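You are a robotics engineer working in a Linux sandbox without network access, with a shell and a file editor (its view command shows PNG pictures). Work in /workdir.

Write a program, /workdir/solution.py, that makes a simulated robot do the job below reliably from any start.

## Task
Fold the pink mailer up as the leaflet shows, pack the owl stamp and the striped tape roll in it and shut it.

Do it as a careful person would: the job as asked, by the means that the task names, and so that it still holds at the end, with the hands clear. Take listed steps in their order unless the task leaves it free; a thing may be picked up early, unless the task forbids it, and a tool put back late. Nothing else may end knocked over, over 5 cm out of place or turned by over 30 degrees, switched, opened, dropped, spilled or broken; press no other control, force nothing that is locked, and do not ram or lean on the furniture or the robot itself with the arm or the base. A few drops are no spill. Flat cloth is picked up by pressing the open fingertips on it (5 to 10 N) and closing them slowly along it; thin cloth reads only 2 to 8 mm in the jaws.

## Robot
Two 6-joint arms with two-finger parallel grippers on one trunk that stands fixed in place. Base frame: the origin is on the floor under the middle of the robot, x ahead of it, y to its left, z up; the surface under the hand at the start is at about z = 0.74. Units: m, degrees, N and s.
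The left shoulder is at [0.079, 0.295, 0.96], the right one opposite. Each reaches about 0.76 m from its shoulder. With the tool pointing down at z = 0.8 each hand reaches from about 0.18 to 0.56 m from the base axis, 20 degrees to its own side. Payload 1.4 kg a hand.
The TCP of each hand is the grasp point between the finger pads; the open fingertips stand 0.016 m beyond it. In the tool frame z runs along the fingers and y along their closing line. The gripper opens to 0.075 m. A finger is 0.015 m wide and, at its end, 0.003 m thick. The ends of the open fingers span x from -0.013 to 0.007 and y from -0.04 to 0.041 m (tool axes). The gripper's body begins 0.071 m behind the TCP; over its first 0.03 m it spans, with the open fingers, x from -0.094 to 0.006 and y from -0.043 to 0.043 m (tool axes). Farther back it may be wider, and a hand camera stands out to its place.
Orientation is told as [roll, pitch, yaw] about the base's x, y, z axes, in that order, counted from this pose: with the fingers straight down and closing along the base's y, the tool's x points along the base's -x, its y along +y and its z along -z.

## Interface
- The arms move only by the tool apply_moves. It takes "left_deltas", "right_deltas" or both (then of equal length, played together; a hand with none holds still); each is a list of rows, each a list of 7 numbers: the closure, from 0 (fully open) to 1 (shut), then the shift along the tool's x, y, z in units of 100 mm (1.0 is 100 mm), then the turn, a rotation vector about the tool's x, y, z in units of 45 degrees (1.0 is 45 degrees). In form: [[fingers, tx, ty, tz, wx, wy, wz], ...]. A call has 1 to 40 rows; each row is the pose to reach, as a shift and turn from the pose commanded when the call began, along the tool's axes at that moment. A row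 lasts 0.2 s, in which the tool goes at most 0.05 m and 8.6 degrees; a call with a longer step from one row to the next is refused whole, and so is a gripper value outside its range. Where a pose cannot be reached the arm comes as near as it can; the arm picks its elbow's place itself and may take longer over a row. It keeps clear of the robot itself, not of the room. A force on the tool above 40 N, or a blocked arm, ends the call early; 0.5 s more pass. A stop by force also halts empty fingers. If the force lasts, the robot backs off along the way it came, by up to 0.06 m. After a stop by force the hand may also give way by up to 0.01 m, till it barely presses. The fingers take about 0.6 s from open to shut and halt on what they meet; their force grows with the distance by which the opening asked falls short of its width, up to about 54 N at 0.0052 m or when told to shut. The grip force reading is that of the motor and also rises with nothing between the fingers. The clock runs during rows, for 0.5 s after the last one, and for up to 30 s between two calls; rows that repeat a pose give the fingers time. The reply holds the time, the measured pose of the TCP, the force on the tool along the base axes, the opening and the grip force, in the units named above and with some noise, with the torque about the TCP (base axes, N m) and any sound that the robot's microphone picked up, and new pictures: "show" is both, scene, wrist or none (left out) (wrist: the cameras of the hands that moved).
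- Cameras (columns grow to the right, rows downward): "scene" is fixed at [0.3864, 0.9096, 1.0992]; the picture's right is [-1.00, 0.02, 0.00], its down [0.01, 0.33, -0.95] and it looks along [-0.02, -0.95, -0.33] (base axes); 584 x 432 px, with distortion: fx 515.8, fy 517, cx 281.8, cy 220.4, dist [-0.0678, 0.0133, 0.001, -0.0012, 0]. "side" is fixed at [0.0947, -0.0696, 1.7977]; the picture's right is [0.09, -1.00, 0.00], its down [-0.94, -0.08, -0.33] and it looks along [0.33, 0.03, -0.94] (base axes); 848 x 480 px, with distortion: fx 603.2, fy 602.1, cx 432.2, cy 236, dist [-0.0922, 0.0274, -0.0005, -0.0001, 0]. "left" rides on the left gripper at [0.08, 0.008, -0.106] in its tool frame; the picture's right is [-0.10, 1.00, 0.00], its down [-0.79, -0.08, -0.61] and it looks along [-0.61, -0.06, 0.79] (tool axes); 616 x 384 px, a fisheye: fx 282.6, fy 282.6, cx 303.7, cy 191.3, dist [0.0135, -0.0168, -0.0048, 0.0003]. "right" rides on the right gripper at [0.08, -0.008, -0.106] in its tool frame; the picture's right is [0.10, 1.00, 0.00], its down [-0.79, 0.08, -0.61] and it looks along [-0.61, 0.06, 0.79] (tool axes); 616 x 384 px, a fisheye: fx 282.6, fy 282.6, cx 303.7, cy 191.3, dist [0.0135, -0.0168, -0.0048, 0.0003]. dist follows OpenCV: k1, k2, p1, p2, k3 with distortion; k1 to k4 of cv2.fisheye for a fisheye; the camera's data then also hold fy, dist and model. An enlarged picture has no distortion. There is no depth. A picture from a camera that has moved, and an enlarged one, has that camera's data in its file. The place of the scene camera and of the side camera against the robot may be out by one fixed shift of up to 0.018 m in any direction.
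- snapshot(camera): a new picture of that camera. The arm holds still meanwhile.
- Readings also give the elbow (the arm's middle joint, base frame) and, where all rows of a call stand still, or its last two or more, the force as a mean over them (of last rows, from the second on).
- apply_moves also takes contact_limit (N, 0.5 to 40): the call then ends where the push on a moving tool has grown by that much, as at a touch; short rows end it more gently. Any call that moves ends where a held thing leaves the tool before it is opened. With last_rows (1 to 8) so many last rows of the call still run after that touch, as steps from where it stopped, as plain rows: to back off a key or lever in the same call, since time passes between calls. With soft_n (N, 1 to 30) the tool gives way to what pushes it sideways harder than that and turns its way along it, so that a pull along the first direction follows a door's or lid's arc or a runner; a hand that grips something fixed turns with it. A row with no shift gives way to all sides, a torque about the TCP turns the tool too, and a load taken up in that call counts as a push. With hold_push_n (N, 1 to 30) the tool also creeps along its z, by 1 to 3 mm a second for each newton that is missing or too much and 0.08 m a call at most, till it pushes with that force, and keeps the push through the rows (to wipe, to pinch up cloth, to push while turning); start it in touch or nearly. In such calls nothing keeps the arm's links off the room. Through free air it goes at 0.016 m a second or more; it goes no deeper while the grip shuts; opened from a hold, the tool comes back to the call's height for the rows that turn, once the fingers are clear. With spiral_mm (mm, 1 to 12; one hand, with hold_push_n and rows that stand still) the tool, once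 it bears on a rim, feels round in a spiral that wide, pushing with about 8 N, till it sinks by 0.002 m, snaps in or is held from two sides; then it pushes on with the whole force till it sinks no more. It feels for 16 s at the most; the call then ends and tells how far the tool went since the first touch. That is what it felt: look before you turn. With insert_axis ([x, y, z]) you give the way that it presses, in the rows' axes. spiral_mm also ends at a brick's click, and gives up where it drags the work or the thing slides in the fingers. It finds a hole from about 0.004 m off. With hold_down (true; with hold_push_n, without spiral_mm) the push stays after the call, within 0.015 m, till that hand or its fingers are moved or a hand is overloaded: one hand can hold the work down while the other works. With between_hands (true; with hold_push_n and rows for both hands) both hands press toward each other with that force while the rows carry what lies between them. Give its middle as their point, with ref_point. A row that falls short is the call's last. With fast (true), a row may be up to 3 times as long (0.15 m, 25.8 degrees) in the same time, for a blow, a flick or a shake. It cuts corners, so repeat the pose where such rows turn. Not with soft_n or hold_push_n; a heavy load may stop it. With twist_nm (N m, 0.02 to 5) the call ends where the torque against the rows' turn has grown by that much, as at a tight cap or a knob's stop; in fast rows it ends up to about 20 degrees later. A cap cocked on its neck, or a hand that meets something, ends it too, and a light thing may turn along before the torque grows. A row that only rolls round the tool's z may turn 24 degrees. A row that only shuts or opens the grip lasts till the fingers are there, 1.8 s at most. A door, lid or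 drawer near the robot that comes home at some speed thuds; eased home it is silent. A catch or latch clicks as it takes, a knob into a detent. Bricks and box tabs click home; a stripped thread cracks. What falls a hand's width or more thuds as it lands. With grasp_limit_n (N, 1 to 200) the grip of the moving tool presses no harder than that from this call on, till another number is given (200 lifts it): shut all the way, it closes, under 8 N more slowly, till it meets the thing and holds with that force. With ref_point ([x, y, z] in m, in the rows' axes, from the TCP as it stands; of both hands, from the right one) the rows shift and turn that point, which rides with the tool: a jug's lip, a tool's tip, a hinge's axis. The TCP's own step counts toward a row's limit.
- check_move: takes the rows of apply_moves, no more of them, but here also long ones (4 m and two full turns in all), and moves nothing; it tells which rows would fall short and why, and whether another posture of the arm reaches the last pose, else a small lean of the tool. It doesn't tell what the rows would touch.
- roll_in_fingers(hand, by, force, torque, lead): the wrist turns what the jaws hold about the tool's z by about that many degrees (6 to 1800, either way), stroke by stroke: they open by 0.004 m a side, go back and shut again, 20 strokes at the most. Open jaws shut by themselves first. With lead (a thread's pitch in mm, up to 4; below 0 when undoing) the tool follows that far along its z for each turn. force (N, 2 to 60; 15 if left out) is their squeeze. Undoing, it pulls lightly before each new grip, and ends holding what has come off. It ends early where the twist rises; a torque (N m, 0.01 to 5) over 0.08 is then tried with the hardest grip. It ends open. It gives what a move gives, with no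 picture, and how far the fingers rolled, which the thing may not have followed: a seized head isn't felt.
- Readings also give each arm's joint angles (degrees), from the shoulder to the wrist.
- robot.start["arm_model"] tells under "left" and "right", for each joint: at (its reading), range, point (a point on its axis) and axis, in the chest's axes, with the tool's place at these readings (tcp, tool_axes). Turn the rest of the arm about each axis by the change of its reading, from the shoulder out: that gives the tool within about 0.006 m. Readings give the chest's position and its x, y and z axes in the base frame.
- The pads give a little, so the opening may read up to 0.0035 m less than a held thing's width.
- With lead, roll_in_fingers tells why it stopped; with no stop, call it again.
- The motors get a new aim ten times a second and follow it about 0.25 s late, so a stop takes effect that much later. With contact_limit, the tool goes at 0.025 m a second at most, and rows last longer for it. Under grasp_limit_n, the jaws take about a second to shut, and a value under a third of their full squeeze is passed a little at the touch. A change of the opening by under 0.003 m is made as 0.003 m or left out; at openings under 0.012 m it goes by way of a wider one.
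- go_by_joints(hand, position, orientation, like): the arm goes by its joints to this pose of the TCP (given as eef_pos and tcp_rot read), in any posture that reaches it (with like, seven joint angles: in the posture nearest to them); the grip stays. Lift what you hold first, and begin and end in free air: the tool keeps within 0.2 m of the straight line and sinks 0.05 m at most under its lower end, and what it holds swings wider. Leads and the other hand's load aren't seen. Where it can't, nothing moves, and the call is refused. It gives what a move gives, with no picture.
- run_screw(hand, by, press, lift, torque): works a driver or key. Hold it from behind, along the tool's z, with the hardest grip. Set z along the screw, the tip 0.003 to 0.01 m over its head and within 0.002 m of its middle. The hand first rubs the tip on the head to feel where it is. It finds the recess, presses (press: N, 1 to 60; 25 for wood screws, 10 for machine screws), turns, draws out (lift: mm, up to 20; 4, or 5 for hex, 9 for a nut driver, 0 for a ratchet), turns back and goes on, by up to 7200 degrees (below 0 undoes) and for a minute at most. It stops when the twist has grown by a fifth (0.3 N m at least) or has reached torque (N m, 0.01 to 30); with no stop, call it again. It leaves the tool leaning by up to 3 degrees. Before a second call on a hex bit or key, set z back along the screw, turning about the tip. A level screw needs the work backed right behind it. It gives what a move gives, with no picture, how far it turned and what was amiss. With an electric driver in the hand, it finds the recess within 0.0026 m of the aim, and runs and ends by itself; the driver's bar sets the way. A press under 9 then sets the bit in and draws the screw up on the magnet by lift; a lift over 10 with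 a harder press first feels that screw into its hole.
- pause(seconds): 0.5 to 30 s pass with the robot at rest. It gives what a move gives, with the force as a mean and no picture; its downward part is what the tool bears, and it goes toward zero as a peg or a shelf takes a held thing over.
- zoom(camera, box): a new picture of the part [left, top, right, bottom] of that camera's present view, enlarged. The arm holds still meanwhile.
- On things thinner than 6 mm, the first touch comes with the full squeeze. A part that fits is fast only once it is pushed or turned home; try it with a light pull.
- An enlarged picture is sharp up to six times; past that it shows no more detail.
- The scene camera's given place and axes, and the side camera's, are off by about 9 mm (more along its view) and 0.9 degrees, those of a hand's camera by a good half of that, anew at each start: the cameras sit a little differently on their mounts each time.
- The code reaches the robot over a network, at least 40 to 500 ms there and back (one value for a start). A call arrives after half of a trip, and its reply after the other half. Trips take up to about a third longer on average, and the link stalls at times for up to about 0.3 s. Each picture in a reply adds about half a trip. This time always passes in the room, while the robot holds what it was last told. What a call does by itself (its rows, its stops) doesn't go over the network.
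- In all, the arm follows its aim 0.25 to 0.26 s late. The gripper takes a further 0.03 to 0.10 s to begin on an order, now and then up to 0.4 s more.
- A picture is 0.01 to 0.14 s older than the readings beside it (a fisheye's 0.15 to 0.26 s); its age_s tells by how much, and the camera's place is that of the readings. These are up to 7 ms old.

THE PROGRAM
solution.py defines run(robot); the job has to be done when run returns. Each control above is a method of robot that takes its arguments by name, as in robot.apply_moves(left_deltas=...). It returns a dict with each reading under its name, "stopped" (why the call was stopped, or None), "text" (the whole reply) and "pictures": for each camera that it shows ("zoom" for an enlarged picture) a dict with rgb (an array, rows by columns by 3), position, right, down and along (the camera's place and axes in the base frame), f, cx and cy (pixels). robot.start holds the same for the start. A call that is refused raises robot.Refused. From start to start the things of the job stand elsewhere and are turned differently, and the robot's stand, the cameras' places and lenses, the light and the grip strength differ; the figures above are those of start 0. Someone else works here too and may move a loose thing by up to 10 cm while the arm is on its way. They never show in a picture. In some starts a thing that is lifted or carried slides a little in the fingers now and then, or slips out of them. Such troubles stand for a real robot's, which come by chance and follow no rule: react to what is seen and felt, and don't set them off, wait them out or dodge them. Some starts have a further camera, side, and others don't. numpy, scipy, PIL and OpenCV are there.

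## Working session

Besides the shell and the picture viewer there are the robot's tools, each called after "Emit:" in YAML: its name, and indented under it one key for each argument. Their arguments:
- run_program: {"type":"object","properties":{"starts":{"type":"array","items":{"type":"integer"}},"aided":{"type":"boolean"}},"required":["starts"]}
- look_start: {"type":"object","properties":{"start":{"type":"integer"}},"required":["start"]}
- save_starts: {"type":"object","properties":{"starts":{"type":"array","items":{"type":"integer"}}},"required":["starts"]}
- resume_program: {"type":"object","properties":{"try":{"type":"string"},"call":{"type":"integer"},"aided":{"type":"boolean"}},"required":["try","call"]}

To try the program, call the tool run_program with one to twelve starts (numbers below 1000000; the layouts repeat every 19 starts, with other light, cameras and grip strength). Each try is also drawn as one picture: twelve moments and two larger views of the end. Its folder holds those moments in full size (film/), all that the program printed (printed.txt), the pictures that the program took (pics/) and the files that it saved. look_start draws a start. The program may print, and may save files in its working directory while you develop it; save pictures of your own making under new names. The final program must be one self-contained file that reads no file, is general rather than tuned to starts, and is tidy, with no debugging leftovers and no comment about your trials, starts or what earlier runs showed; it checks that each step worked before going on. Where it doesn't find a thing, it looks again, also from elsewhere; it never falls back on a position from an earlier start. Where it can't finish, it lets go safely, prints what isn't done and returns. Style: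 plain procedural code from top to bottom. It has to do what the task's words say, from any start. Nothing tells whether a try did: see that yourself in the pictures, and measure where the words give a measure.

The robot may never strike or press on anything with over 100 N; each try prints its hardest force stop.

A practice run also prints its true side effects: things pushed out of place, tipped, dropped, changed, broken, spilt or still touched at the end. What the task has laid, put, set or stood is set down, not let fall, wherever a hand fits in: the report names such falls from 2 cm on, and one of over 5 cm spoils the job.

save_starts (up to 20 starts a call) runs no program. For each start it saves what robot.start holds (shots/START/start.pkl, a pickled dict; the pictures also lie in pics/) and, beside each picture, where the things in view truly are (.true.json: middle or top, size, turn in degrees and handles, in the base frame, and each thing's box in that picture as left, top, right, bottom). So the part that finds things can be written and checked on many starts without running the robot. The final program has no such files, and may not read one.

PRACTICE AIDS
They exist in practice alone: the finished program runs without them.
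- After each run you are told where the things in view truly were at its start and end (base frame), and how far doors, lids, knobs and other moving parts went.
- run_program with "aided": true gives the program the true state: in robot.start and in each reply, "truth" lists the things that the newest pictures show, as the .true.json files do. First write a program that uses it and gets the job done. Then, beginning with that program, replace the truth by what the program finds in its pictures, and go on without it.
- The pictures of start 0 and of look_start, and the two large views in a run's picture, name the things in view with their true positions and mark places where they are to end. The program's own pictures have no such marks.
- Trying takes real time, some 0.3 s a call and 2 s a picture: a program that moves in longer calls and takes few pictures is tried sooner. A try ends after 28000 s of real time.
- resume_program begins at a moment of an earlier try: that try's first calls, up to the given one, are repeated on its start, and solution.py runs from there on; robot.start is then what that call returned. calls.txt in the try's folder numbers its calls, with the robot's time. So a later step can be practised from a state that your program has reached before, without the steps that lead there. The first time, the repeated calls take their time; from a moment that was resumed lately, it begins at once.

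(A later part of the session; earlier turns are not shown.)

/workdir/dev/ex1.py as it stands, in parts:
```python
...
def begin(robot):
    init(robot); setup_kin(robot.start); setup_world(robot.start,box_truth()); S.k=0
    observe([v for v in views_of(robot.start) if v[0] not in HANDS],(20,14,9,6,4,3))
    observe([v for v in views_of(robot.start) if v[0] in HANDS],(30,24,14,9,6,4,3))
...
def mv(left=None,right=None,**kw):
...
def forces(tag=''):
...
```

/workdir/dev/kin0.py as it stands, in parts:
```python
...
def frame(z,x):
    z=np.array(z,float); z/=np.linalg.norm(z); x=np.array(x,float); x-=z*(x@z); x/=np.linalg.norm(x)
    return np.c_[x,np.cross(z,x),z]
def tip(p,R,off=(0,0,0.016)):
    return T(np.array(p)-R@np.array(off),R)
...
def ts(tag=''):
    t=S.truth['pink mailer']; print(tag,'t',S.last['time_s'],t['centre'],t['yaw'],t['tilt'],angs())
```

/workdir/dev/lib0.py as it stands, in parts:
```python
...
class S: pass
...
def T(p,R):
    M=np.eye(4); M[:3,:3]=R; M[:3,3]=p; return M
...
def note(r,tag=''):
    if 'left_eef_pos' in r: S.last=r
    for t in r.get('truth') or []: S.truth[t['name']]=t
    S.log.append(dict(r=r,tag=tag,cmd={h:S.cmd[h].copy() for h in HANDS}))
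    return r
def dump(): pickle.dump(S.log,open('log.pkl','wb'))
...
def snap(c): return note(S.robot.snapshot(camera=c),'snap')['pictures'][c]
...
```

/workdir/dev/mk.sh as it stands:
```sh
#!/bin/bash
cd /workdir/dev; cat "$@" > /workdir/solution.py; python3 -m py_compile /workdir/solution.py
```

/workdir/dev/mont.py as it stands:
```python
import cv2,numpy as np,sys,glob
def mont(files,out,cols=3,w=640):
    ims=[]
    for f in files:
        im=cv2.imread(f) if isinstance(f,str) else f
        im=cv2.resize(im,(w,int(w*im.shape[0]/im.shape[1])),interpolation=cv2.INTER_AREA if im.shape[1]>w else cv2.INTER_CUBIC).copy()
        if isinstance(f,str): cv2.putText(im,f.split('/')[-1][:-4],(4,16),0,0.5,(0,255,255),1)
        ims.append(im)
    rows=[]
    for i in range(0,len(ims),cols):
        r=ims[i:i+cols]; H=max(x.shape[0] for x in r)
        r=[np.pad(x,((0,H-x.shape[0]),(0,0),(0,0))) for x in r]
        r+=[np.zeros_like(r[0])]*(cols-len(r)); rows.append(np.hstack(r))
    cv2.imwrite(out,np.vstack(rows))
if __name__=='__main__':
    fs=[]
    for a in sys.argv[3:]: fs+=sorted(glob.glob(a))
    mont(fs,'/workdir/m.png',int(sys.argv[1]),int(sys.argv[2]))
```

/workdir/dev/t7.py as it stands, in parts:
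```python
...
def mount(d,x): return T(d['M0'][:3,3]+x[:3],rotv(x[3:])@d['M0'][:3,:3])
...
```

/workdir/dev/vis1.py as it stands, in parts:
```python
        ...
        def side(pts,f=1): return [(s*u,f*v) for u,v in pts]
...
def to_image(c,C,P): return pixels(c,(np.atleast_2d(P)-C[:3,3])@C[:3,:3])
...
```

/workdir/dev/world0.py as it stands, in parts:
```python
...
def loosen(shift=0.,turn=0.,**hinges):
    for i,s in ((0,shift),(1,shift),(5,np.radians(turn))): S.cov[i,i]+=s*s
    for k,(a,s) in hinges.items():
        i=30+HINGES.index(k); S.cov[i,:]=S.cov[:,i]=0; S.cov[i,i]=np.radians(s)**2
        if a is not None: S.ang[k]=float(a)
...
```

```bash
cd /workdir/dev; cat vis1.py cal0.py
```

```text
TABLE=0.74
HALF=0.0015
def make_panels():
    P={}
    def add(name,parent,hinge,axis,outline):
        P[name]=dict(parent=parent,hinge=np.r_[np.array(hinge)/1000,HALF],axis=np.r_[axis,0.],outline=np.array(outline,float)/1000)
    def mirrored(half): return half+[(-u,v) for u,v in half[::-1]]
    add('base',None,(0,0),(0,0),mirrored([(88.3,-51.6),(88.3,51.6)]))
    add('front','base',(0,-51.6),(-1,0),mirrored([(4,-104.5),(8.5,-108),(10.5,-114.3),(85,-114.3),(85,-51.6)]))
    add('back','base',(0,51.6),(1,0),mirrored([(85,51.6),(85,114.5)]))
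    add('lid','back',(0,114.5),(1,0),mirrored([(76.5,114.5),(76.5,213.5)]))
    add('tuck','lid',(0,213.5),(1,0),mirrored([(72.5,213.5),(72.5,249),(70.8,257),(66,264),(59,268.7),(51,270.3)]))
    for n,s in (('L',-1),('R',1)):
        def side(pts,f=1): return [(s*u,f*v) for u,v in pts]
        ear=[(85,54.7),(128,54.7),(131.7,58.5),(131.7,96.5),(107.5,110.5),(85,112)]
        add('fear'+n,'front',(s*85,0),(0,-s),side(ear,-1))
        add('bear'+n,'back',(s*85,0),(0,-s),side(ear))
        add('outer'+n,'base',(s*88.3,0),(0,-s),side([(88.3,-52.7),(151.3,-52.7),(151.3,52.7),(88.3,52.7)]))
        add('top'+n,'outer'+n,(s*151.3,0),(0,-s),side([(151.3,-48.9),(158,-48.7),(158,48.7),(151.3,48.9)]))
        add('inner'+n,'top'+n,(s*158,0),(0,-s),side([(158,-48.7),(218.5,-45.7),(218.5,45.7),(158,48.7)]))
        add('wing'+n,'lid',(s*76.5,0),(0,-s),side([(76.5,117),(85,117.5),(95,121),(104,127),(112,135),(120,145),(130.5,159),(130.5,187.5),(76.5,206.5)]))
    for name,p in P.items():
        o=p['outline']
        if np.sum(o[:,0]*np.roll(o[:,1],-1)-o[:,1]*np.roll(o[:,0],-1))<0: o=p['outline']=o[::-1]
        p['chain']=[] if p['parent'] is None else P[p['parent']]['chain']+[name]
    return P
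PANELS=make_panels()
NAMES=list(PANELS)
def make_samples():
    pts=[];tan=[];own=[];crease=[]
    for i,(name,p) in enumerate(PANELS.items()):
        o=p['outline']
        for a,b in zip(o,np.roll(o,-1,0)):
            n=max(1,int(np.linalg.norm(b-a)/0.004))
            for t in (np.arange(n)+0.5)/n:
                x=a+(b-a)*t; d=(b-a)/np.linalg.norm(b-a); c=-1
                if name.startswith('inner') and abs(x[0])>0.218 and abs(x[1])<0.012: continue
                for j,(m,q) in enumerate(PANELS.items()):
                    if q['parent'] and name in (m,q['parent']) and abs(d@q['axis'][:2])>0.99 and abs((x-q['hinge'][:2])@[d[1],-d[0]])<1e-4: c=j
                pts.append([*x,HALF]); tan.append([*d,0]); own.append(i); crease.append(c)
    return np.array(pts),np.array(tan),np.array(own),np.array(crease)
EDGE_PTS,EDGE_TAN,EDGE_OWN,EDGE_CREASE=make_samples()
HULLS=[cv2.convexHull(p['outline'].astype(np.float32))[:,0].astype(float) for p in PANELS.values()]
def rotv(v): return cv2.Rodrigues(np.asarray(v,float))[0]
def logr(R): return Rot.from_matrix(R).as_rotvec()
def panel_frames(box,ang):
    F={}
    for name,p in PANELS.items():
        if p['parent'] is None: F[name]=box; continue
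        R=rotv(p['axis']*np.radians(ang.get(name,0.)))
        F[name]=F[p['parent']]@T(p['hinge']-R@p['hinge'],R)
    return F
def cam_pose(c): return T(c['position'],Rot.from_matrix(np.c_[c['right'],c['down'],c['along']]).as_matrix())
def pixels(c,X):
    if c.get('model')=='fisheye':
        r=np.hypot(X[:,0],X[:,1]); th=np.arctan2(r,X[:,2]); k=c['dist']; t2=th*th
        s=th*(1+t2*(k[0]+t2*(k[1]+t2*(k[2]+t2*k[3]))))/np.maximum(r,1e-9); x,y=X[:,0]*s,X[:,1]*s
    else:
        z=np.maximum(X[:,2],1e-3); x,y=np.clip(X[:,0]/z,-1.5,1.5) if 'dist' in c else X[:,0]/z,np.clip(X[:,1]/z,-1.5,1.5) if 'dist' in c else X[:,1]/z
        if 'dist' in c:
            k1,k2,p1,p2,k3=c['dist']; r2=x*x+y*y; s=1+r2*(k1+r2*(k2+r2*k3))
            x,y=x*s+2*p1*x*y+p2*(r2+2*x*x),y*s+p1*(r2+2*y*y)+2*p2*x*y
    return np.c_[c['cx']+c['f']*x,c['cy']+c.get('fy',c['f'])*y]
def to_image(c,C,P): return pixels(c,(np.atleast_2d(P)-C[:3,3])@C[:3,:3])
def pixel_slopes(c,C,P):
    q=to_image(c,C,P)
    return q,np.stack([(to_image(c,C,P+1e-5*e)-q)/1e-5 for e in np.eye(3)],2)
def covered(F,eye,P,own,reach=0.995,grow=0.0):
    hit=np.zeros(len(P),bool)
    for i,name in enumerate(NAMES):
        M=F[name]; e=(eye-M[:3,3])@M[:3,:3]; X=(P-M[:3,3])@M[:3,:3]
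        d=X[:,2]-e[2]; t=(HALF-e[2])/np.where(np.abs(d)<1e-9,1e-9,d)
        Q=e[:2]+t[:,None]*(X[:,:2]-e[:2]); h=HULLS[i]; E=np.roll(h,-1,0)-h
        N=np.c_[E[:,1],-E[:,0]]/np.linalg.norm(E,axis=1)[:,None]
        inside=((Q@N.T-np.sum(h*N,1)).max(1)<grow)
        hit|=inside&(t>0)&(t<reach)&(own!=i)
    return hit
def visible_edges(c,C,box,ang):
    F=panel_frames(box,ang); Ms=np.array([F[n] for n in NAMES])[EDGE_OWN]; eye=C[:3,3]
    P=np.einsum('nij,nj->ni',Ms[:,:3,:3],EDGE_PTS)+Ms[:,:3,3]; D=np.einsum('nij,nj->ni',Ms[:,:3,:3],EDGE_TAN)
    N=Ms[:,:3,2]; out=np.cross(D,N); view=eye-P; view/=np.linalg.norm(view,axis=1)[:,None]
    face=np.sum(view*N,1); P=P+N*np.sign(face)[:,None]*HALF
    fold=np.array([ang.get(n,0.) for n in NAMES]+[0.])[EDGE_CREASE]
    keep=(np.abs(face)>0.12)&((EDGE_CREASE<0)|((fold>50)&(face<0)))
    q=to_image(c,C,P); H,W=c['rgb'].shape[:2]
    keep&=(q[:,0]>3)&(q[:,0]<W-4)&(q[:,1]>3)&(q[:,1]<H-4)&(-view@C[:3,2]>0.3)
    i=np.flatnonzero(keep); i=i[~covered(F,eye,P[i],EDGE_OWN[i],grow=0.002)]
    P,D,out=P[i],D[i],out[i]; q,G=pixel_slopes(c,C,P)
    t=np.einsum('nij,nj->ni',G,D); n=np.c_[t[:,1],-t[:,0]]/(np.linalg.norm(t,axis=1)[:,None]+1e-9)
    n*=np.sign(np.sum(n*np.einsum('nij,nj->ni',G,out),1))[:,None]
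    free=~covered(F,eye,P+out*0.006,EDGE_OWN[i],reach=10,grow=0.001)
    return dict(P=P,q=q,n=n,G=G,own=EDGE_OWN[i],free=free,crease=EDGE_CREASE[i]>=0,F=F)
def features(c):
    if 'feat' not in c:
        im=cv2.GaussianBlur(c['rgb'].astype(np.float32),(0,0),0.7 if 'dist' in c else 1.2); L=np.log(im+6)
        rg,bg=L[...,0]-L[...,1],L[...,2]-L[...,1]
        pink=np.clip((bg+0.2)/0.12,0,1)*np.maximum(np.clip((rg-0.10)/0.06,0,1),np.clip((im[...,0]-235)/12,0,1))*np.clip((0.85-rg)/0.15,0,1)*np.clip((im[...,0]-60)/25,0,1)
        robot=((im[...,0]<110)&(rg<0.24)&(bg>-0.17)).astype(np.uint8)
        k=5 if 'dist' in c else 9
        robot=cv2.dilate(cv2.morphologyEx(robot,cv2.MORPH_OPEN,np.ones((k,k),np.uint8)),np.ones((7,7),np.uint8))
        c['feat']=np.dstack([L.mean(2),bg,pink,robot]).astype(np.float32)
    return c['feat']
def match_edges(c,e,reach,outline_only):
    """Offset along each edge normal to the likeliest border of a pink face, and its weight."""
    s=np.arange(-reach-4,reach+4.01,0.5); t=np.c_[-e['n'][:,1],e['n'][:,0]]; V=0
    for k in (-1.2,0,1.2):
        xy=(e['q'][:,None]+k*t[:,None]+s[None,:,None]*e['n'][:,None]).astype(np.float32)
        V=V+cv2.remap(features(c),xy[...,0],xy[...,1],cv2.INTER_LINEAR,borderMode=cv2.BORDER_REPLICATE)/3
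    def at(k): return V[:,8+k:V.shape[1]-8+k]
    d=at(2)-at(-2); s=s[8:-8]
    inside=np.minimum(at(-4)[...,2],at(-7)[...,2]); outside=np.maximum(at(5)[...,2],at(8)[...,2])
    g=np.hypot(d[...,0],1.5*d[...,1])
    peak=np.zeros_like(g,bool); peak[:,1:-1]=(g[:,1:-1]>=g[:,:-2])&(g[:,1:-1]>g[:,2:])
    score=peak*np.clip((g-0.04)/0.12,0,1)*inside*(np.maximum(at(0)[...,3],at(4)[...,3])<0.3)
    score*=np.where(e['free'][:,None],1-0.8*outside,0. if outline_only else 1.)
    score*=np.exp(-0.5*(s/(0.7*reach))**2)
    k=np.clip(score.argmax(1),1,len(s)-2); r=np.arange(len(k))
    a,b,cc=g[r,k-1],g[r,k],g[r,k+1]
    off=s[k]+0.5*np.clip(0.5*(a-cc)/np.minimum(a-2*b+cc,-1e-6),-1,1)
    return off,score[r,k]*(score[r,k]>0.12)
FINGER_OUTLINE=np.array([(6.5,19.57,-40),(6.5,13.33,-25),(6.5,7.83,-12),(6.5,6.34,-5),(6.5,5.53,0),(6.5,4.06,8),(6.5,3.01,14),(6.5,2.55,16),(6.5,0,16),(-4.56,0,16),(-11.84,0,8),(-18.36,0,0),(-24.85,0,-10),(-31.31,0,-20)])/1000
FINGER_COUNTS=[5,5,4,3,4,4,1,2,3,3,3,3,3]
def find_mount(h,r):
    c=r['pictures'][h]; M0=np.linalg.inv(meas(h,r))@cam_pose(c); P=[];D=[];side=[]
    for s in (-1,1):
        Q=(FINGER_OUTLINE+[0,0.0375,0])*[1,s,1]
        for a,b,n in zip(Q,Q[1:],FINGER_COUNTS):
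            for t in (np.arange(n)+.5)/n: P.append(a+(b-a)*t); D.append(b-a); side.append(s)
    P,D,side=map(np.array,(P,D,side)); red=cv2.GaussianBlur(c['rgb'][...,0].astype(np.float32),(0,0),0.7)
    sig=np.r_[[0.004]*3,[0.006]*3]; x=np.zeros(6); M=M0
    for reach in (20,14,10,6,4,3,3):
        q,G=pixel_slopes(c,M,P); t=np.einsum('nij,nj->ni',G,D); n=np.c_[t[:,1],-t[:,0]]/np.linalg.norm(t,axis=1)[:,None]*-side[:,None]
        s=np.arange(-reach-1,reach+1.01,.25); xy=(q[:,None]+s[None,:,None]*n[:,None]).astype(np.float32)
        V=cv2.remap(red,xy[...,0],xy[...,1],cv2.INTER_CUBIC); step=(V[:,8:]-V[:,:-8])*(V[:,:-8]<140)
        off=s[4:-4][step.argmax(1)]; w=step.max(1)>25
        g=np.einsum('ni,nij->nj',n,G); J=np.c_[-g,-np.cross(P-M[:3,3],g)]; dx=np.zeros(6)
        for it in range(6):
            W=w/(1+((off-J@dx)/max(0.6,reach/4*(3-it)))**2)
            dx=np.linalg.solve(J.T@(J*W[:,None])+np.diag(sig**-2.),J.T@(W*off)-x/sig**2)
        x+=dx; M=T(M0[:3,3]+x[:3],rotv(x[3:])@M0[:3,:3])
    return M,float(np.mean(w&(np.abs(off-J@dx)<0.7)))
```

```bash
cd /workdir/dev; cat world0.py ex1.py e5.py
```

```text
HINGES=NAMES[1:]
SLOT={'box':slice(0,6),'left':slice(6,12),'right':slice(12,18),'scene':slice(18,24),'side':slice(24,30)}
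NSTATE=30+len(HINGES)
CHAIN=np.array([[k in PANELS[m]['chain'] for k in HINGES] for m in NAMES])
def setup_world(start,box):
    S.box=box; S.ang={k:0. for k in HINGES}; S.dq={h:np.zeros(6) for h in HANDS}
    S.camfix={c:np.eye(4) for c in ('scene','side')}; S.seen_at={h:joints(h) for h in HANDS}
    arm=np.radians([0.8,0.8,0.8,2.5,2.5,3.5]); cam=np.r_[[0.012]*3,np.radians([0.8]*3)]
    S.cov=np.diag(np.r_[0.02,0.02,0.002,1e-4,1e-4,0.05,arm,arm,cam,cam,np.radians([0.1]*len(HINGES))]**2)
    S.mount={h:find_mount(h,start)[0] for h in HANDS}
def loosen(shift=0.,turn=0.,**hinges):
    for i,s in ((0,shift),(1,shift),(5,np.radians(turn))): S.cov[i,i]+=s*s
    for k,(a,s) in hinges.items():
        i=30+HINGES.index(k); S.cov[i,:]=S.cov[:,i]=0; S.cov[i,i]=np.radians(s)**2
        if a is not None: S.ang[k]=float(a)
def true_pose(h,r=None):
    r=r or S.last; q=np.array(r[h+'_joint angles'])[JI]
    return meas(h,r)@np.linalg.inv(fk(h,q))@fk(h,q+S.dq[h])
STIFF=np.array([80,80,80,10,10,10.])
def aim(h,G,q0=None,F=None):
    q,e=ik(h,G,joints(h) if q0 is None else q0); M,ax,pt=fk(h,q,True); give=0
    if F is not None: give=np.degrees(np.cross(ax,M[:3,3]+0.016*M[:3,2]-pt)@F/STIFF)
    return G@np.linalg.inv(M)@fk(h,q-S.dq[h]+give),q,e
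def view_pose(v):
    if v['cam'] in HANDS: C=true_pose(v['cam'],v['r'])@S.mount[v['cam']]
    else: C=cam_pose(v['pic'])@S.camfix[v['cam']]
    return T(C[:3,3]+v['x'][:3],rotv(v['x'][3:])@C[:3,:3])
def observe(views,reaches=(14,9,6,4,3)):
    """One filter update from pictures; views: (camera name, reply, picture)."""
    views=[dict(cam=cam,r=r,pic=pic,x=np.zeros(6)) for cam,r,pic in views]; n=NSTATE+6*len(views)
    for v in views:
        if v['cam'] in HANDS:
            h=v['cam']; q=np.array(v['r'][h+'_joint angles'])[JI]; way=np.linalg.norm(q-S.seen_at[h]); S.seen_at[h]=q
            S.cov[SLOT[h],SLOT[h]]+=np.diag(np.radians(np.array([.3,.5,.5,1,1,1])*(0.03+min(way,90)/150))**2)
    prior=np.zeros((n,n)); prior[:NSTATE,:NSTATE]=np.linalg.inv(S.cov)
    prior[NSTATE:,NSTATE:]=np.diag(np.tile(np.r_[[0.0003]*3,[0.001]*3],len(views))**-2.)
    x=np.zeros(n); A=prior
    for reach in reaches:
        rows=[]
        for j,v in enumerate(views):
            c=v['pic']; C=v['C']=view_pose(v); e=visible_edges(c,C,S.box,S.ang)
            if len(e['P'])==0: continue
            scale=np.clip(np.median(np.linalg.norm(e['G'],axis=(1,2)))/1800,0.6,2)
            off,w=match_edges(c,e,max(3,int(reach*scale)),reach>10)
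            g=np.einsum('ni,nij->nj',e['n'],e['G']); J=np.zeros((len(g),n)); P=e['P']
            J[:,:3]=g; J[:,3:6]=np.cross(P-S.box[:3,3],g)
            J[:,NSTATE+6*j:NSTATE+6*j+6]=own=np.c_[-g,-np.cross(P-C[:3,3],g)]
            if v['cam'] in HANDS:
                h=v['cam']; _,ax,pt=fk(h,np.array(v['r'][h+'_joint angles'])[JI]+S.dq[h],True)
                J[:,SLOT[h]]=np.array([-np.cross(P-p,g)@a for a,p in zip(ax,pt)]).T
            else: J[:,SLOT[v['cam']]]=own
            for k,name in enumerate(HINGES):
                M=e['F'][name]; p=PANELS[name]
                J[:,30+k]=CHAIN[e['own'],k]*(np.cross(P-M[:3,:3]@p['hinge']-M[:3,3],g)@(M[:3,:3]@p['axis']))
            noise=np.hypot(0.6,np.linalg.norm(g,axis=1)*np.where(e['crease'],0.0012,0.0005))
            rows.append((J,off,w,noise,np.maximum(noise*1.5,reach*scale/5),e['own']))
        if not rows: return dict(n=0,share=0.,views=views,by={})
        J,off,w,noise,tol,own=[np.concatenate(a) for a in zip(*rows)]; dx=np.zeros(n)
        for it in range(6):
            W=w/(1+((off-J@dx)/(tol*max(1,3-it)))**2)**2/noise**2/6
            A=J.T@(J*W[:,None])+prior; dx=np.linalg.solve(A,J.T@(W*off)-prior@x)
        x+=dx; S.box=T(S.box[:3,3]+dx[:3],rotv(dx[3:6])@S.box[:3,:3])
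        for h in HANDS: S.dq[h]=S.dq[h]+np.degrees(dx[SLOT[h]])
        for cam in S.camfix:
            if cam in S.robot.start['pictures']:
                G=cam_pose(S.robot.start['pictures'][cam]); C=G@S.camfix[cam]; d=dx[SLOT[cam]]
                S.camfix[cam]=np.linalg.inv(G)@T(C[:3,3]+d[:3],rotv(d[3:])@C[:3,:3])
        for k,name in enumerate(HINGES): S.ang[name]+=np.degrees(dx[30+k])
        for j,v in enumerate(views): v['x']=v['x']+dx[NSTATE+6*j:NSTATE+6*j+6]
    S.cov=np.linalg.inv(A)[:NSTATE,:NSTATE]; S.cov=(S.cov+S.cov.T)/2
    good=(w>0)&(np.abs(off-J@dx)<2*noise)
    for v in views: v['C']=view_pose(v)
    return dict(n=int(good.sum()),share=float(good.mean()),views=views,by={m:(int(good[own==i].sum()),int((own==i).sum())) for i,m in enumerate(NAMES)})
def draw(v,k=2):
    c=v['pic']; im=cv2.resize(c['rgb'][:,:,::-1],None,fx=k,fy=k,interpolation=cv2.INTER_CUBIC); e=visible_edges(c,v['C'],S.box,S.ang)
    if len(e['q']):
        off,w=match_edges(c,e,3,False)
        for q,o,ww in zip(e['q'],off,w):
            cv2.circle(im,tuple(((q+0.5)*k-0.5).round().astype(int)),1,(0,255,0) if ww>0 and abs(o)<1.5 else (255,0,0),-1)
    return im

def agreement(v,ang,names):
    e=visible_edges(v['pic'],v['C'],S.box,ang); m=CHAIN[e['own']][:,[HINGES.index(k) for k in names]].any(1)
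    if not m.any(): return 0.
    e={k:x[m] for k,x in e.items() if k!='F'}; off,w=match_edges(v['pic'],e,4,False)
    return float(np.sum(w*np.exp(-0.5*(off/2.5)**2)))
def scan(views,name,lo,hi,step=2.):
    views=[dict(cam=cam,r=r,pic=pic,x=np.zeros(6)) for cam,r,pic in views]
    for v in views: v['C']=view_pose(v)
    A=np.arange(lo,hi+0.1,step); sc=[sum(agreement(v,{**S.ang,name:a},[name]) for v in views) for a in A]
    loosen(**{name:(A[int(np.argmax(sc))],3)})
def views_of(r): return [(c,r,p) for c,p in r['pictures'].items()]
def begin(robot):
    init(robot); setup_kin(robot.start); setup_world(robot.start,box_truth()); S.k=0
    observe([v for v in views_of(robot.start) if v[0] not in HANDS],(20,14,9,6,4,3))
    observe([v for v in views_of(robot.start) if v[0] in HANDS],(30,24,14,9,6,4,3))
def tipnow(h,off=(0,0,0.016)): return (np.linalg.inv(S.box)@true_pose(h)@np.r_[off,1])[:3]
def mv(left=None,right=None,**kw):
    W={}
    for h,w in (('left',left),('right',right)):
        if w is None: continue
        q=None; W[h]=[]
        for G in (w if isinstance(w,list) else [w]):
            G,F=G if isinstance(G,tuple) else (G,(0,0,0))
            C,q,e=aim(h,S.box@G,q,S.box[:3,:3]@F); W[h].append(C)
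            if e>0.002: print('   UNREACHABLE',h,e,q.round())
    return go(**W,**kw)
def see(*hs,tag='',cheat=True,reaches=(14,9,6,4,3)):
    vs=[]
    for h in hs:
        if h in HANDS:
            r=note(S.robot.snapshot(camera=h),'snap'); vs.append((h,r if 'left_eef_pos' in r else S.last,r['pictures'][h]))
        else: p=zoom_at(h,S.box[:3,3]+[0,0,0.04],0.17); vs.append((h,S.last,p))
    if cheat:
        for t in S.log[-1]['r'].get('truth') or []:
            k=TRUE.get(t['name'][12:])
            if k and abs(t['now']-S.ang[k])>1: loosen(**{k:(t['now'],1)})
    i=observe(vs,reaches)
    for v in i['views']:
        S.k+=1; cv2.imwrite('v%02d_%s_%s.jpg'%(S.k,v['cam'],tag),draw(v,2 if v['cam'] in HANDS else 1))
    t=S.truth['pink mailer']
    print('%s t%.0f n%d %.2f'%(tag,S.last['time_s'],i['n'],i['share']),'box',np.round((S.box[:2,3]-t['centre'][:2])*1000,1),t['centre'],t['yaw'],t['tilt'],*[h[0]+str(np.round(tipnow(h)*1000,1)) for h in HANDS],' '.join('%s=%.0f'%(k,a) for k,a in S.ang.items() if abs(a)>1.5))
    return i
def forces(tag=''):
    print('  ',tag,*[h[0]+str(np.round(tipnow(h)*1000,1))+'F'+str(np.round(S.box[:3,:3].T@push(h),1)) for h in HANDS])
TRUE={'front wall':'front','back wall':'back','lid':'lid','tuck flap':'tuck'}
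for a,b in (('left','L'),('right','R')):
    TRUE.update({a+' front ear':'fear'+b,a+' back ear':'bear'+b,a+' outer wall':'outer'+b,a+' wall top':'top'+b,a+' inner wall':'inner'+b,a+' lid wing':'wing'+b})
np.set_printoptions(formatter={'all':lambda x:'%g'%x})
def push(h):
    M,ax,pt=fk(h,joints(h),True); J=np.vstack([np.cross(ax,M[:3,3]-pt).T,ax.T]); C=S.cmd[h]; Mm=meas(h)
    dq=np.linalg.solve(J,np.r_[C[:3,3]-Mm[:3,3],logr(C[:3,:3]@Mm[:3,:3].T)])
    Jt=np.cross(ax,M[:3,3]+0.016*M[:3,2]-pt); w=1/np.array([.5,.5,.5,.1,.1,.1])
    return np.linalg.lstsq(Jt*w[:,None],STIFF*dq*w,rcond=None)[0]
def closeup(h,off,tag):
    c=S.robot.start['pictures'][h]; q=to_image(c,S.mount[h],np.array(off))[0]
    p=note(S.robot.zoom(camera=h,box=[int(q[0]-60),int(q[1]-40),int(q[0]+60),int(q[1]+36)]),'zoom')['pictures']['zoom']
    S.k+=1; cv2.imwrite('c%02d_%s.jpg'%(S.k,tag),p['rgb'][:,:,::-1])
def run(robot):
    begin(robot)
    rad=S.box[:3,:3].T@np.array([.7,.7,0]); Rr=frame(rad*.3+[0,0,-1],-rad); CO=(0.006,0,0.016)
    Rl=frame((0,.15,-1),(-1,0,0))
    mv(left=tip((-.05,-.135,.08),Rl),right=tip((.05,0.01,.08),Rr,CO),gl=1,gr=0)
    mv(left=tip((-.05,-.125,.015),Rl),right=tip((.05,0.01,.015),Rr,CO),hold=1); see('left','right',tag='near')
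    mv(right=[tip((.05,0.01,.003),Rr,CO),(tip((.05,0.01,.003),Rr,CO),(0,0,-16))],step=0.008,hold=2); forces('hold'); loosen(0.002,1); see('left',tag='hold')
    sg=np.sign(Rl[1,1])
    for name,tilt,N,g in (('pad',.2,4,0.6),('pad',.2,8,0.6),('closed',0.2,8,1),('pad',.5,6,0.6)):
        Rl=frame((0,tilt,-1),(-1,0,0)); off=(0,-sg*0.0375*(1-g),0.016) if g<1 else (0,sg*0.0025,0.016)
        P=lambda v,z:tip((-.05,v,z),Rl,off)
        mv(left=P(-.121,.015),gl=g,hold=2); see('left',tag=name)
        mv(left=(P(-.118,.001),(0,0,-2)),step=0.005,hold=2); forces('down')
        mv(left=(P(-.1143,.001),(0,N,-3)),step=0.005,hold=2); forces('edge'); closeup('left',off,'edge')
        for z,fz in ((0.001,0),(0.003,1),(0.006,2),(0.012,2)):
            mv(left=(P(-.1143+z*z/0.125,z),(0,N,fz)),step=0.002,hold=2); forces('up'); closeup('left',off,'up'); ts()
            if tipnow('left',off)[1]>-0.1: break
        loosen(0.003,2); see('left',tag='after')
        if S.ang['front']>5: break
    else: return dump()
    dump()
```

View /workdir/start0/pics/000_scene.png

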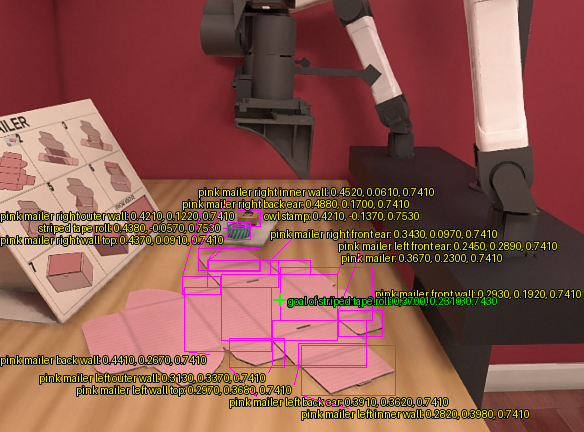

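View /workdir/shots/6/pics/000_side.png

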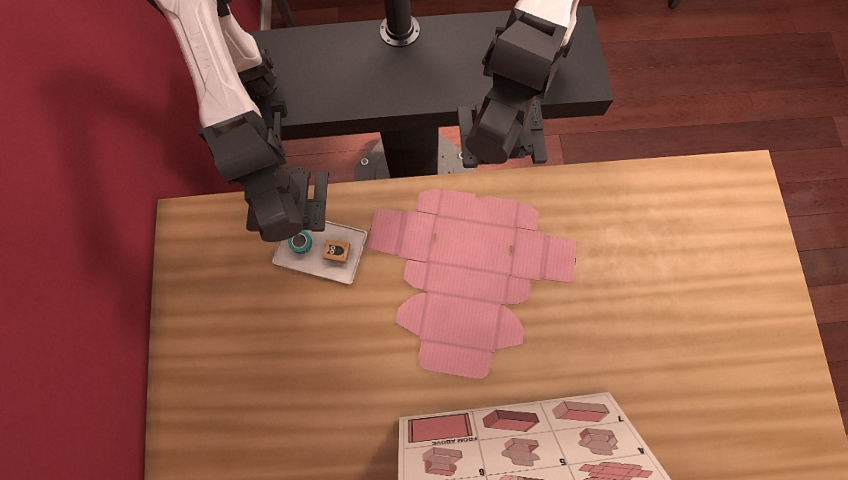

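```bash
cd /workdir; ls shots/6 shots/6/pics runs/009_start6 runs/009_start6/film; python3 - <<'E'
import json,glob
for i in range(19):
    t=json.load(open(glob.glob(f'shots/{i}/pics/*side.true.json')[0]))
    L=t if isinstance(t,list) else t.get('things',t)
    d={x['name']:x for x in L}
    if i==0: print(list(d)); print(d['pink mailer']); print(d.get('pink mailer inside'))
    print(i,*[(k[:8],[round(v,3) for v in d[k]['centre'][:2]],d[k].get('yaw')) for k in ('pink mailer','order tray','owl stamp','striped tape roll') if k in d])
E
```

```text
runs/009_start6:
c05_edge.jpg
c06_up.jpg
c07_up.jpg
c08_up.jpg
c09_up.jpg
c12_edge.jpg
c13_up.jpg
c14_up.jpg
c15_up.jpg
c16_up.jpg
c19_edge.jpg
c20_up.jpg
c21_up.jpg
c22_up.jpg
c23_up.jpg
c26_edge.jpg
c27_up.jpg
calls.txt
film
film.png
log.pkl
pics
printed.txt
solution.py
v01_left_near.jpg
v02_right_near.jpg
v03_left_hold.jpg
v04_left_pad.jpg
v10_left_after.jpg
v11_left_pad.jpg
v17_left_after.jpg
v18_left_closed.jpg
v24_left_after.jpg
v25_left_pad.jpg
v28_left_after.jpg

runs/009_start6/film:
00_0s.png
01_6s.png
02_12s.png
03_18s.png
04_23s.png
05_28s.png
06_34s.png
07_40s.png
08_46s.png
09_52s.png
10_57s.png
11_61s.png

shots/6:
pics
start.pkl

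shots/6/pics:
000_left.json
000_left.png
000_left.true.json
000_right.json
000_right.png
000_right.true.json
000_scene.json
000_scene.png
000_scene.true.json
000_side.json
000_side.png
000_side.true.json
['pink mailer', 'owl stamp', 'pink mailer inside', 'striped tape roll', 'pink mailer front wall', 'pink mailer left front ear', 'pink mailer right front ear', 'pink mailer back wall', 'pink mailer left outer wall', 'pink mailer right outer wall', 'pink mailer left wall top', 'pink mailer left back ear', 'pink mailer right wall top', 'pink mailer right back ear', 'pink mailer left inner wall', 'pink mailer right inner wall']
{'name': 'pink mailer', 'centre': [0.367, 0.23, 0.741], 'size': [0.176, 0.103, 0.003], 'yaw': -63.0, 'tilt': 0, 'foot_top_z': [0.74, 0.743], 'box': [230, 230, 339, 317]}
{'name': 'pink mailer inside', 'top': [0.37, 0.231, 0.743], 'size': [0.132, 0.076], 'yaw': -63.0}
0 ('pink mai', [0.367, 0.23], -63.0) ('owl stam', [0.421, -0.137], -7.0) ('striped ', [0.438, -0.057], 168.0)
1 ('pink mai', [0.333, 0.11], -109.0) ('owl stam', [0.411, -0.25], -45.0) ('striped ', [0.474, -0.198], 130.0)
2 ('pink mai', [0.302, 0.109], -70.0) ('order tr', [0.361, -0.229], 80.0) ('owl stam', [0.4, -0.236], 85.0) ('striped ', [0.32, -0.222], -100.0)
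3 ('pink mai', [0.279, 0.13], -88.0) ('order tr', [0.37, -0.253], 137.0) ('owl stam', [0.398, -0.224], 142.0) ('striped ', [0.342, -0.283], -43.0)
4 ('pink mai', [0.31, 0.173], -79.0) ('owl stam', [0.464, -0.177], -169.0) ('striped ', [0.473, -0.258], 6.0)
5 ('pink mai', [0.28, 0.142], -58.0) ('order tr', [0.298, -0.21], -130.0) ('owl stam', [0.267, -0.184], -125.0) ('striped ', [0.331, -0.237], 50.0)
6 ('pink mai', [0.419, 0.116], -105.0) ('order tr', [0.397, -0.209], 160.0) ('owl stam', [0.41, -0.171], 165.0) ('striped ', [0.383, -0.249], -20.0)
7 ('pink mai', [0.35, 0.21], -52.0) ('order tr', [0.41, -0.107], -59.0) ('owl stam', [0.375, -0.127], -54.0) ('striped ', [0.446, -0.085], 121.0)
8 ('pink mai', [0.391, 0.113], -68.0) ('owl stam', [0.464, -0.299], -38.0) ('striped ', [0.519, -0.239], 137.0)
9 ('pink mai', [0.307, 0.123], -111.0) ('order tr', [0.316, -0.222], -106.0) ('owl stam', [0.277, -0.211], -101.0) ('striped ', [0.356, -0.234], 74.0)
10 ('pink mai', [0.347, 0.149], -29.0) ('order tr', [0.46, -0.138], 73.0) ('owl stam', [0.498, -0.149], 78.0) ('striped ', [0.419, -0.125], -107.0)
11 ('pink mai', [0.326, 0.053], -104.0) ('owl stam', [0.543, -0.182], 129.0) ('striped ', [0.475, -0.227], -56.0)
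12 ('pink mai', [0.329, 0.221], -109.0) ('owl stam', [0.546, -0.062], 155.0) ('striped ', [0.505, -0.133], -30.0)
13 ('pink mai', [0.291, 0.225], -147.0) ('order tr', [0.395, -0.163], -48.0) ('owl stam', [0.365, -0.19], -43.0) ('striped ', [0.426, -0.135], 132.0)
14 ('pink mai', [0.441, 0.222], -114.0) ('owl stam', [0.562, -0.187], 65.0) ('striped ', [0.491, -0.146], -120.0)
15 ('pink mai', [0.494, 0.222], -68.0) ('owl stam', [0.476, -0.126], -59.0) ('striped ', [0.55, -0.089], 116.0)
16 ('pink mai', [0.31, 0.209], -97.0) ('owl stam', [0.403, -0.103], -65.0) ('striped ', [0.48, -0.075], 110.0)
17 ('pink mai', [0.25, 0.225], -73.0) ('owl stam', [0.287, -0.067], -93.0) ('striped ', [0.368, -0.078], 82.0)
18 ('pink mai', [0.471, 0.235], -57.0) ('order tr', [0.486, -0.174], -161.0) ('owl stam', [0.473, -0.136], -156.0) ('striped ', [0.5, -0.213], 19.0)
```

```bash
cd /workdir/dev; cat > e6.py <<'E'
def closeup(h,off,tag):
    c=S.robot.start['pictures'][h]; q=to_image(c,S.mount[h],np.array(off))[0]
    p=note(S.robot.zoom(camera=h,box=[int(q[0]-60),int(q[1]-40),int(q[0]+60),int(q[1]+36)]),'zoom')['pictures']['zoom']
    S.k+=1; cv2.imwrite('c%02d_%s.jpg'%(S.k,tag),p['rgb'][:,:,::-1])
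def tr(tag=''):
    snap('side'); ts(tag)
def run(robot):
    begin(robot)
    rad=S.box[:3,:3].T@np.array([.7,.7,0]); Rr=frame(rad*.3+[0,0,-1],-rad); CO=(0.006,0,0.016)
    Rl=frame((.2,0,-1),(0,-1,0)); g=0.6; sg=np.sign(Rl[0,1]); off=(0,-sg*0.0375*(1-g),0.016)
    P=lambda u,z:tip((u,.025,z),Rl,off)
    mv(left=P(-.23,.08),right=tip((.05,0.01,.08),Rr,CO),gl=0,gr=0)
    mv(left=P(-.23,.015),right=tip((.05,0.01,.015),Rr,CO),gl=g,hold=1); see('left','right',tag='near')
    mv(right=[tip((.05,0.01,.003),Rr,CO),(tip((.05,0.01,.003),Rr,CO),(0,0,-16))],step=0.008,hold=2); forces('hold'); loosen(0.002,1); see('left',tag='hold')
    for N in (4,8):
        mv(left=P(-.226,.015),hold=2); see('left',tag='pad')
        mv(left=(P(-.223,.001),(0,0,-2)),step=0.005,hold=2); forces('down')
        mv(left=(P(-.2185,.001),(N,0,-2)),step=0.005,hold=2); forces('edge'); closeup('left',off,'edge')
        for th in (0,2,5,10,20,30):
            c,s=np.cos(np.radians(th)),np.sin(np.radians(th))
            mv(left=(P(-.0883-.130*c,.001+.13*s),(N*c,0,-N*s+.5)),step=0.003,hold=2); forces('up%d'%th); closeup('left',off,'up'); tr()
            if th>=5 and S.truth['pink mailer left outer wall']['now']+S.truth['pink mailer left inner wall']['now']<2: break
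        else: break
        loosen(0.003,2)
    mv(left=P(-.25,.07),hold=2); tr('released')
    robot.pause(seconds=5); tr('later')
    dump()
E
./mk.sh $(cat parts) e6.py
```

```text
(no output)
```

Emit:
run_program:
  starts: [6]
  aided: true

```text
start 6: the program ran to its end; ended at 42 s after 33 calls; force stops 0; side effects: mailer is still touched; picture: runs/010_start6/film.png
truly, at the start (base frame, m): pink mailer middle [0.419, 0.116, 0.741], turned -105.0 degrees; owl stamp middle [0.41, -0.171, 0.753], turned 165.0 degrees; pink mailer inside top [0.423, 0.115, 0.743], turned -105.0 degrees; striped tape roll middle [0.383, -0.249, 0.753], turned -20.0 degrees; order tray middle [0.397, -0.209, 0.744], turned 160.0 degrees; pink mailer right inner wall middle [0.371, -0.067, 0.741], turned to -0.0 degrees (shut 90.0, open 0.0); pink mailer right wall top middle [0.38, -0.034, 0.741], turned to -0.0 degrees (shut 90.0, open 0.0); pink mailer front wall middle [0.339, 0.137, 0.741], turned to 0.0 degrees (shut 90.0, open 0.0); pink mailer right outer wall middle [0.388, 0.0, 0.741], turned to -0.0 degrees (shut 90.0, open 0.0); pink mailer right front ear middle [0.313, 0.032, 0.741], turned to -0.0 degrees (shut 90.0, open 0.0); pink mailer left front ear middle [0.367, 0.24, 0.741], turned to -0.0 degrees (shut 90.0, open 0.0); pink mailer right back ear middle [0.471, -0.009, 0.741], turned to 0.0 degrees (shut 90.0, open 0.0); pink mailer left outer wall middle [0.449, 0.232, 0.741], turned to -0.0 degrees (shut 90.0, open 0.0); pink mailer right lid wing middle [0.552, -0.023, 0.741], turned to 0.0 degrees (shut 90.0, open 0.0); pink mailer left wall top middle [0.458, 0.266, 0.741], turned to -0.0 degrees (shut 90.0, open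 0.0); pink mailer back wall middle [0.499, 0.095, 0.741], turned to -0.0 degrees (shut 90.0, open 0.0)
truly, at the end (base frame, m): pink mailer middle [0.419, 0.116, 0.741], turned -105.0 degrees; owl stamp middle [0.41, -0.171, 0.753], turned 165.0 degrees; pink mailer inside top [0.423, 0.115, 0.743], turned -105.0 degrees; striped tape roll middle [0.383, -0.249, 0.753], turned -20.0 degrees; pink mailer right outer wall middle [0.388, 0.0, 0.741], turned to 0.0 degrees (shut 90.0, open 0.0); pink mailer back wall middle [0.499, 0.094, 0.741], turned to 0.0 degrees (shut 90.0, open 0.0); pink mailer right back ear middle [0.47, -0.009, 0.742], turned to 0.0 degrees (shut 90.0, open 0.0); pink mailer left inner wall middle [0.467, 0.298, 0.743], turned to 0.3 degrees (shut 90.0, open 0.0); pink mailer right wall top middle [0.379, -0.034, 0.742], turned to -0.0 degrees (shut 90.0, open 0.0); pink mailer front wall middle [0.339, 0.137, 0.742], turned to 0.0 degrees (shut 90.0, open 0.0); pink mailer right front ear middle [0.313, 0.032, 0.742], turned to 0.0 degrees (shut 90.0, open 0.0); pink mailer left wall top middle [0.458, 0.265, 0.742], turned to 0.1 degrees (shut 90.0, open 0.0); pink mailer right inner wall middle [0.371, -0.067, 0.742], turned to -0.0 degrees (shut 90.0, open 0.0); pink mailer left outer wall middle [0.449, 0.232, 0.742], turned to 0.8 degrees (shut 90.0, open 0.0); pink mailer right lid wing middle [0.552, -0.023, 0.741], turned to 0.0 degrees (shut 90.0, open 0.0); pink mailer lid middle [0.578, 0.074, 0.742], turned to -0.0 degrees (shut 90.0, open 0.0)
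truly, parts that move: pink mailer right inner wall turns from 90 (shut) to 0 (open) degrees: -0 at the start, -0 to -0 on the way, -0 at the end; pink mailer right wall top turns from 90 (shut) to 0 (open) degrees: -0 at the start, -0 to -0 on the way, -0 at the end; pink mailer front wall turns from 90 (shut) to 0 (open) degrees: 0 at the start, 0 to 0 on the way, 0 at the end; pink mailer right outer wall turns from 90 (shut) to 0 (open) degrees: -0 at the start, -0 to -0 on the way, 0 at the end; pink mailer right front ear turns from 90 (shut) to 0 (open) degrees: -0 at the start, -0 to -0 on the way, 0 at the end; pink mailer left front ear turns from 90 (shut) to 0 (open) degrees: -0 at the start, -0 to -0 on the way, -0 at the end; pink mailer right back ear turns from 90 (shut) to 0 (open) degrees: 0 at the start, 0 to 0 on the way, 0 at the end; pink mailer left outer wall turns from 90 (shut) to 0 (open) degrees: -0 at the start, -0 to 13.6 on the way, 0.8 at the end
near t5 n601 0.76 box [12.2 -2.4] [0.419, 0.116, 0.741] -105.0 0 l[-218.2 19.8 20.1] r[49.1 16.4 19.3] 
   hold l[-218.3 19.6 20]F[0.2 -0 -1.3] r[48.6 11.6 2.2]F[0.4 0 -14.1]
hold t9 n295 0.71 box [12.6 -2.5] [0.419, 0.116, 0.741] -105.0 0 l[-218.2 19.3 20.1] r[48.7 11.5 2.2] 
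pad t11 n275 0.67 box [12.5 -3] [0.419, 0.116, 0.741] -105.0 0 l[-212.1 24.4 19.5] r[48.1 11.7 2.2] 
   down l[-210.5 25 4.8]F[0.2 -0.2 -2.3] r[48.1 11.7 2.2]F[0.4 0 -14.1]
   edge l[-200.1 25 5.4]F[3.3 -0.2 -2.4] r[48.1 11.7 2.2]F[0.4 0 -14.1]
   up0 l[-200 25.6 5.7]F[3.3 -0.1 0.1] r[48.1 11.7 2.2]F[0.4 0 -14.1]
 t 18.2 [0.419, 0.116, 0.741] -105.0 0 {}
   up2 l[-200.2 25 6.6]F[3.3 -0.2 1.2] r[48.1 11.7 2.2]F[0.4 0 -14.1]
 t 20.6 [0.419, 0.116, 0.741] -105.0 0 {}
   up5 l[-200 25 12.5]F[3.3 -0.2 1.3] r[48.1 11.7 2.2]F[0.4 0 -14.1]
 t 23.1 [0.419, 0.116, 0.741] -105.0 0 {'left outer wall': 2.3, 'left wall top': 1.0, 'left inner wall': 0.7}
   up10 l[-199.3 25.1 21.6]F[3.2 -0.2 1.7] r[48.2 11.7 2.2]F[0.4 0 -14.1]
 t 25.9 [0.419, 0.116, 0.741] -105.0 0 {'left outer wall': 4.0, 'left wall top': 3.2, 'left inner wall': 2.9}
   up20 l[-194.3 25.1 42.3]F[3.3 -0.1 1.3] r[48.3 11.6 2.2]F[0.4 0 -14.1]
 t 29.3 [0.419, 0.116, 0.741] -105.0 0 {'left outer wall': 8.4, 'left wall top': 8.3, 'left inner wall': 7.7}
   up30 l[-184.4 25.5 62.6]F[3 -0 0.7] r[48.3 11.6 2.2]F[0.4 0 -14.1]
 t 32.9 [0.419, 0.116, 0.741] -105.0 0 {'left outer wall': 13.6, 'left wall top': 13.3, 'left inner wall': 12.4}
released t 35.6 [0.419, 0.116, 0.741] -105.0 0 {'left outer wall': 0.8}
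later t 35.6 [0.419, 0.116, 0.741] -105.0 0 {'left outer wall': 0.8}
```

```bash
cd /workdir; python3 dev/mont.py 4 400 'runs/010_start6/c*.jpg' runs/010_start6/film/09*
```

```text
(no output)
```

View /workdir/m.png

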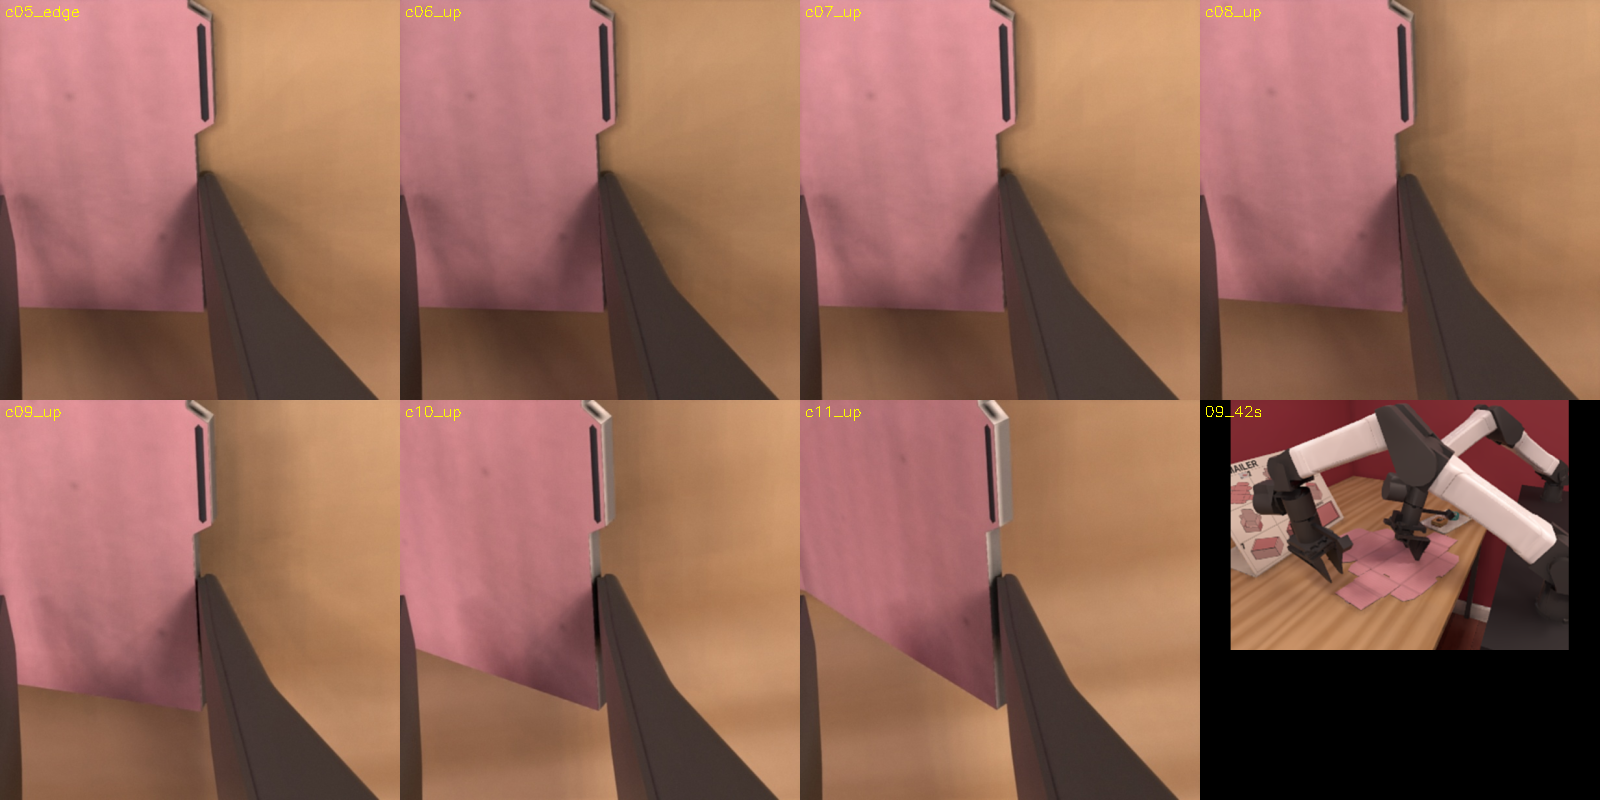

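```bash
cd /workdir/dev
cat > e7.py <<'E'
def tr(tag=''):
    snap('side'); ts(tag)
def cs(th): return np.cos(np.radians(th)),np.sin(np.radians(th))
def run(robot):
    begin(robot)
    Rr=frame((-.6,0,-1),(0,-1,0)); CO=(0.0,0,0.016)
    Rl=frame((0,.2,-1),(1,0,0)); g=0.4; sg=np.sign(Rl[1,1]); off=(0,-sg*0.0375*(1-g),0.016)
    P=lambda v,z:tip((-.03,v,z),Rl,off)
    rad=S.box[:3,:3].T@np.array([.7,.7,0]); Rr=frame(rad*.6+[0,0,-1],-rad); CO=(0.006,0,0.016); H=(.07,0.01)
    mv(left=P(-.125,.08),right=tip((*H,.08),Rr,CO),gl=0,gr=0)
    mv(left=P(-.125,.015),right=tip((*H,.015),Rr,CO),gl=g,hold=1); see('left','right',tag='near')
    mv(right=[tip((*H,.003),Rr,CO),(tip((*H,.003),Rr,CO),(0,0,-16))],step=0.008,hold=2); forces('hold'); loosen(0.002,1); see('left',tag='hold')
    I=np.linalg.inv(S.cmd['left']); D=I@S.box@P(.0,.04)
    r=robot.check_move(left_deltas=[[g,*(D[:3,3]*10*t),0,0,0] for t in np.linspace(0.1,2,20)]); print({k:v for k,v in r.items() if k!='pictures'})
    N=4
    for target in (60,90,115,140):
        th0=S.truth['pink mailer front wall']['now']; c,s=cs(th0); low=min(0.0627*s,0.01)
        mv(left=P(-.0516-.0627*c-.008,.001+.0627*s-low+0.005),hold=1)
        if th0<8:
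            mv(left=(P(-.119,.001),(0,0,-2)),step=0.005,hold=2)
            mv(left=(P(-.1143,.001),(0,N,-2)),step=0.005,hold=2); forces('edge')
        W=[]
        for th in np.arange(th0,45.1,3):
            c,s=cs(th); W.append((P(-.0516-.0627*c,.001+.0627*s-low),(0,N*c,-N*s+1.5)))
        if W: mv(left=W,step=0.003,hold=1); forces('arc'); tr()
        W=[]
        for th in np.arange(55,target+.1,5):
            c,s=cs(th); r=0.04; W.append(P(-.0516-r*c-.0015*s,.0015+r*s-.0015*c))
        mv(left=W,step=0.004,hold=2); forces('top'); tr('at %d'%target)
        mv(left=W[::-1]+[P(-.125,.03)],step=0.008,hold=2); tr('released')
        robot.pause(seconds=5); tr('later')
    dump()
E
./mk.sh $(cat parts) e7.py
```

```text
(no output)
```

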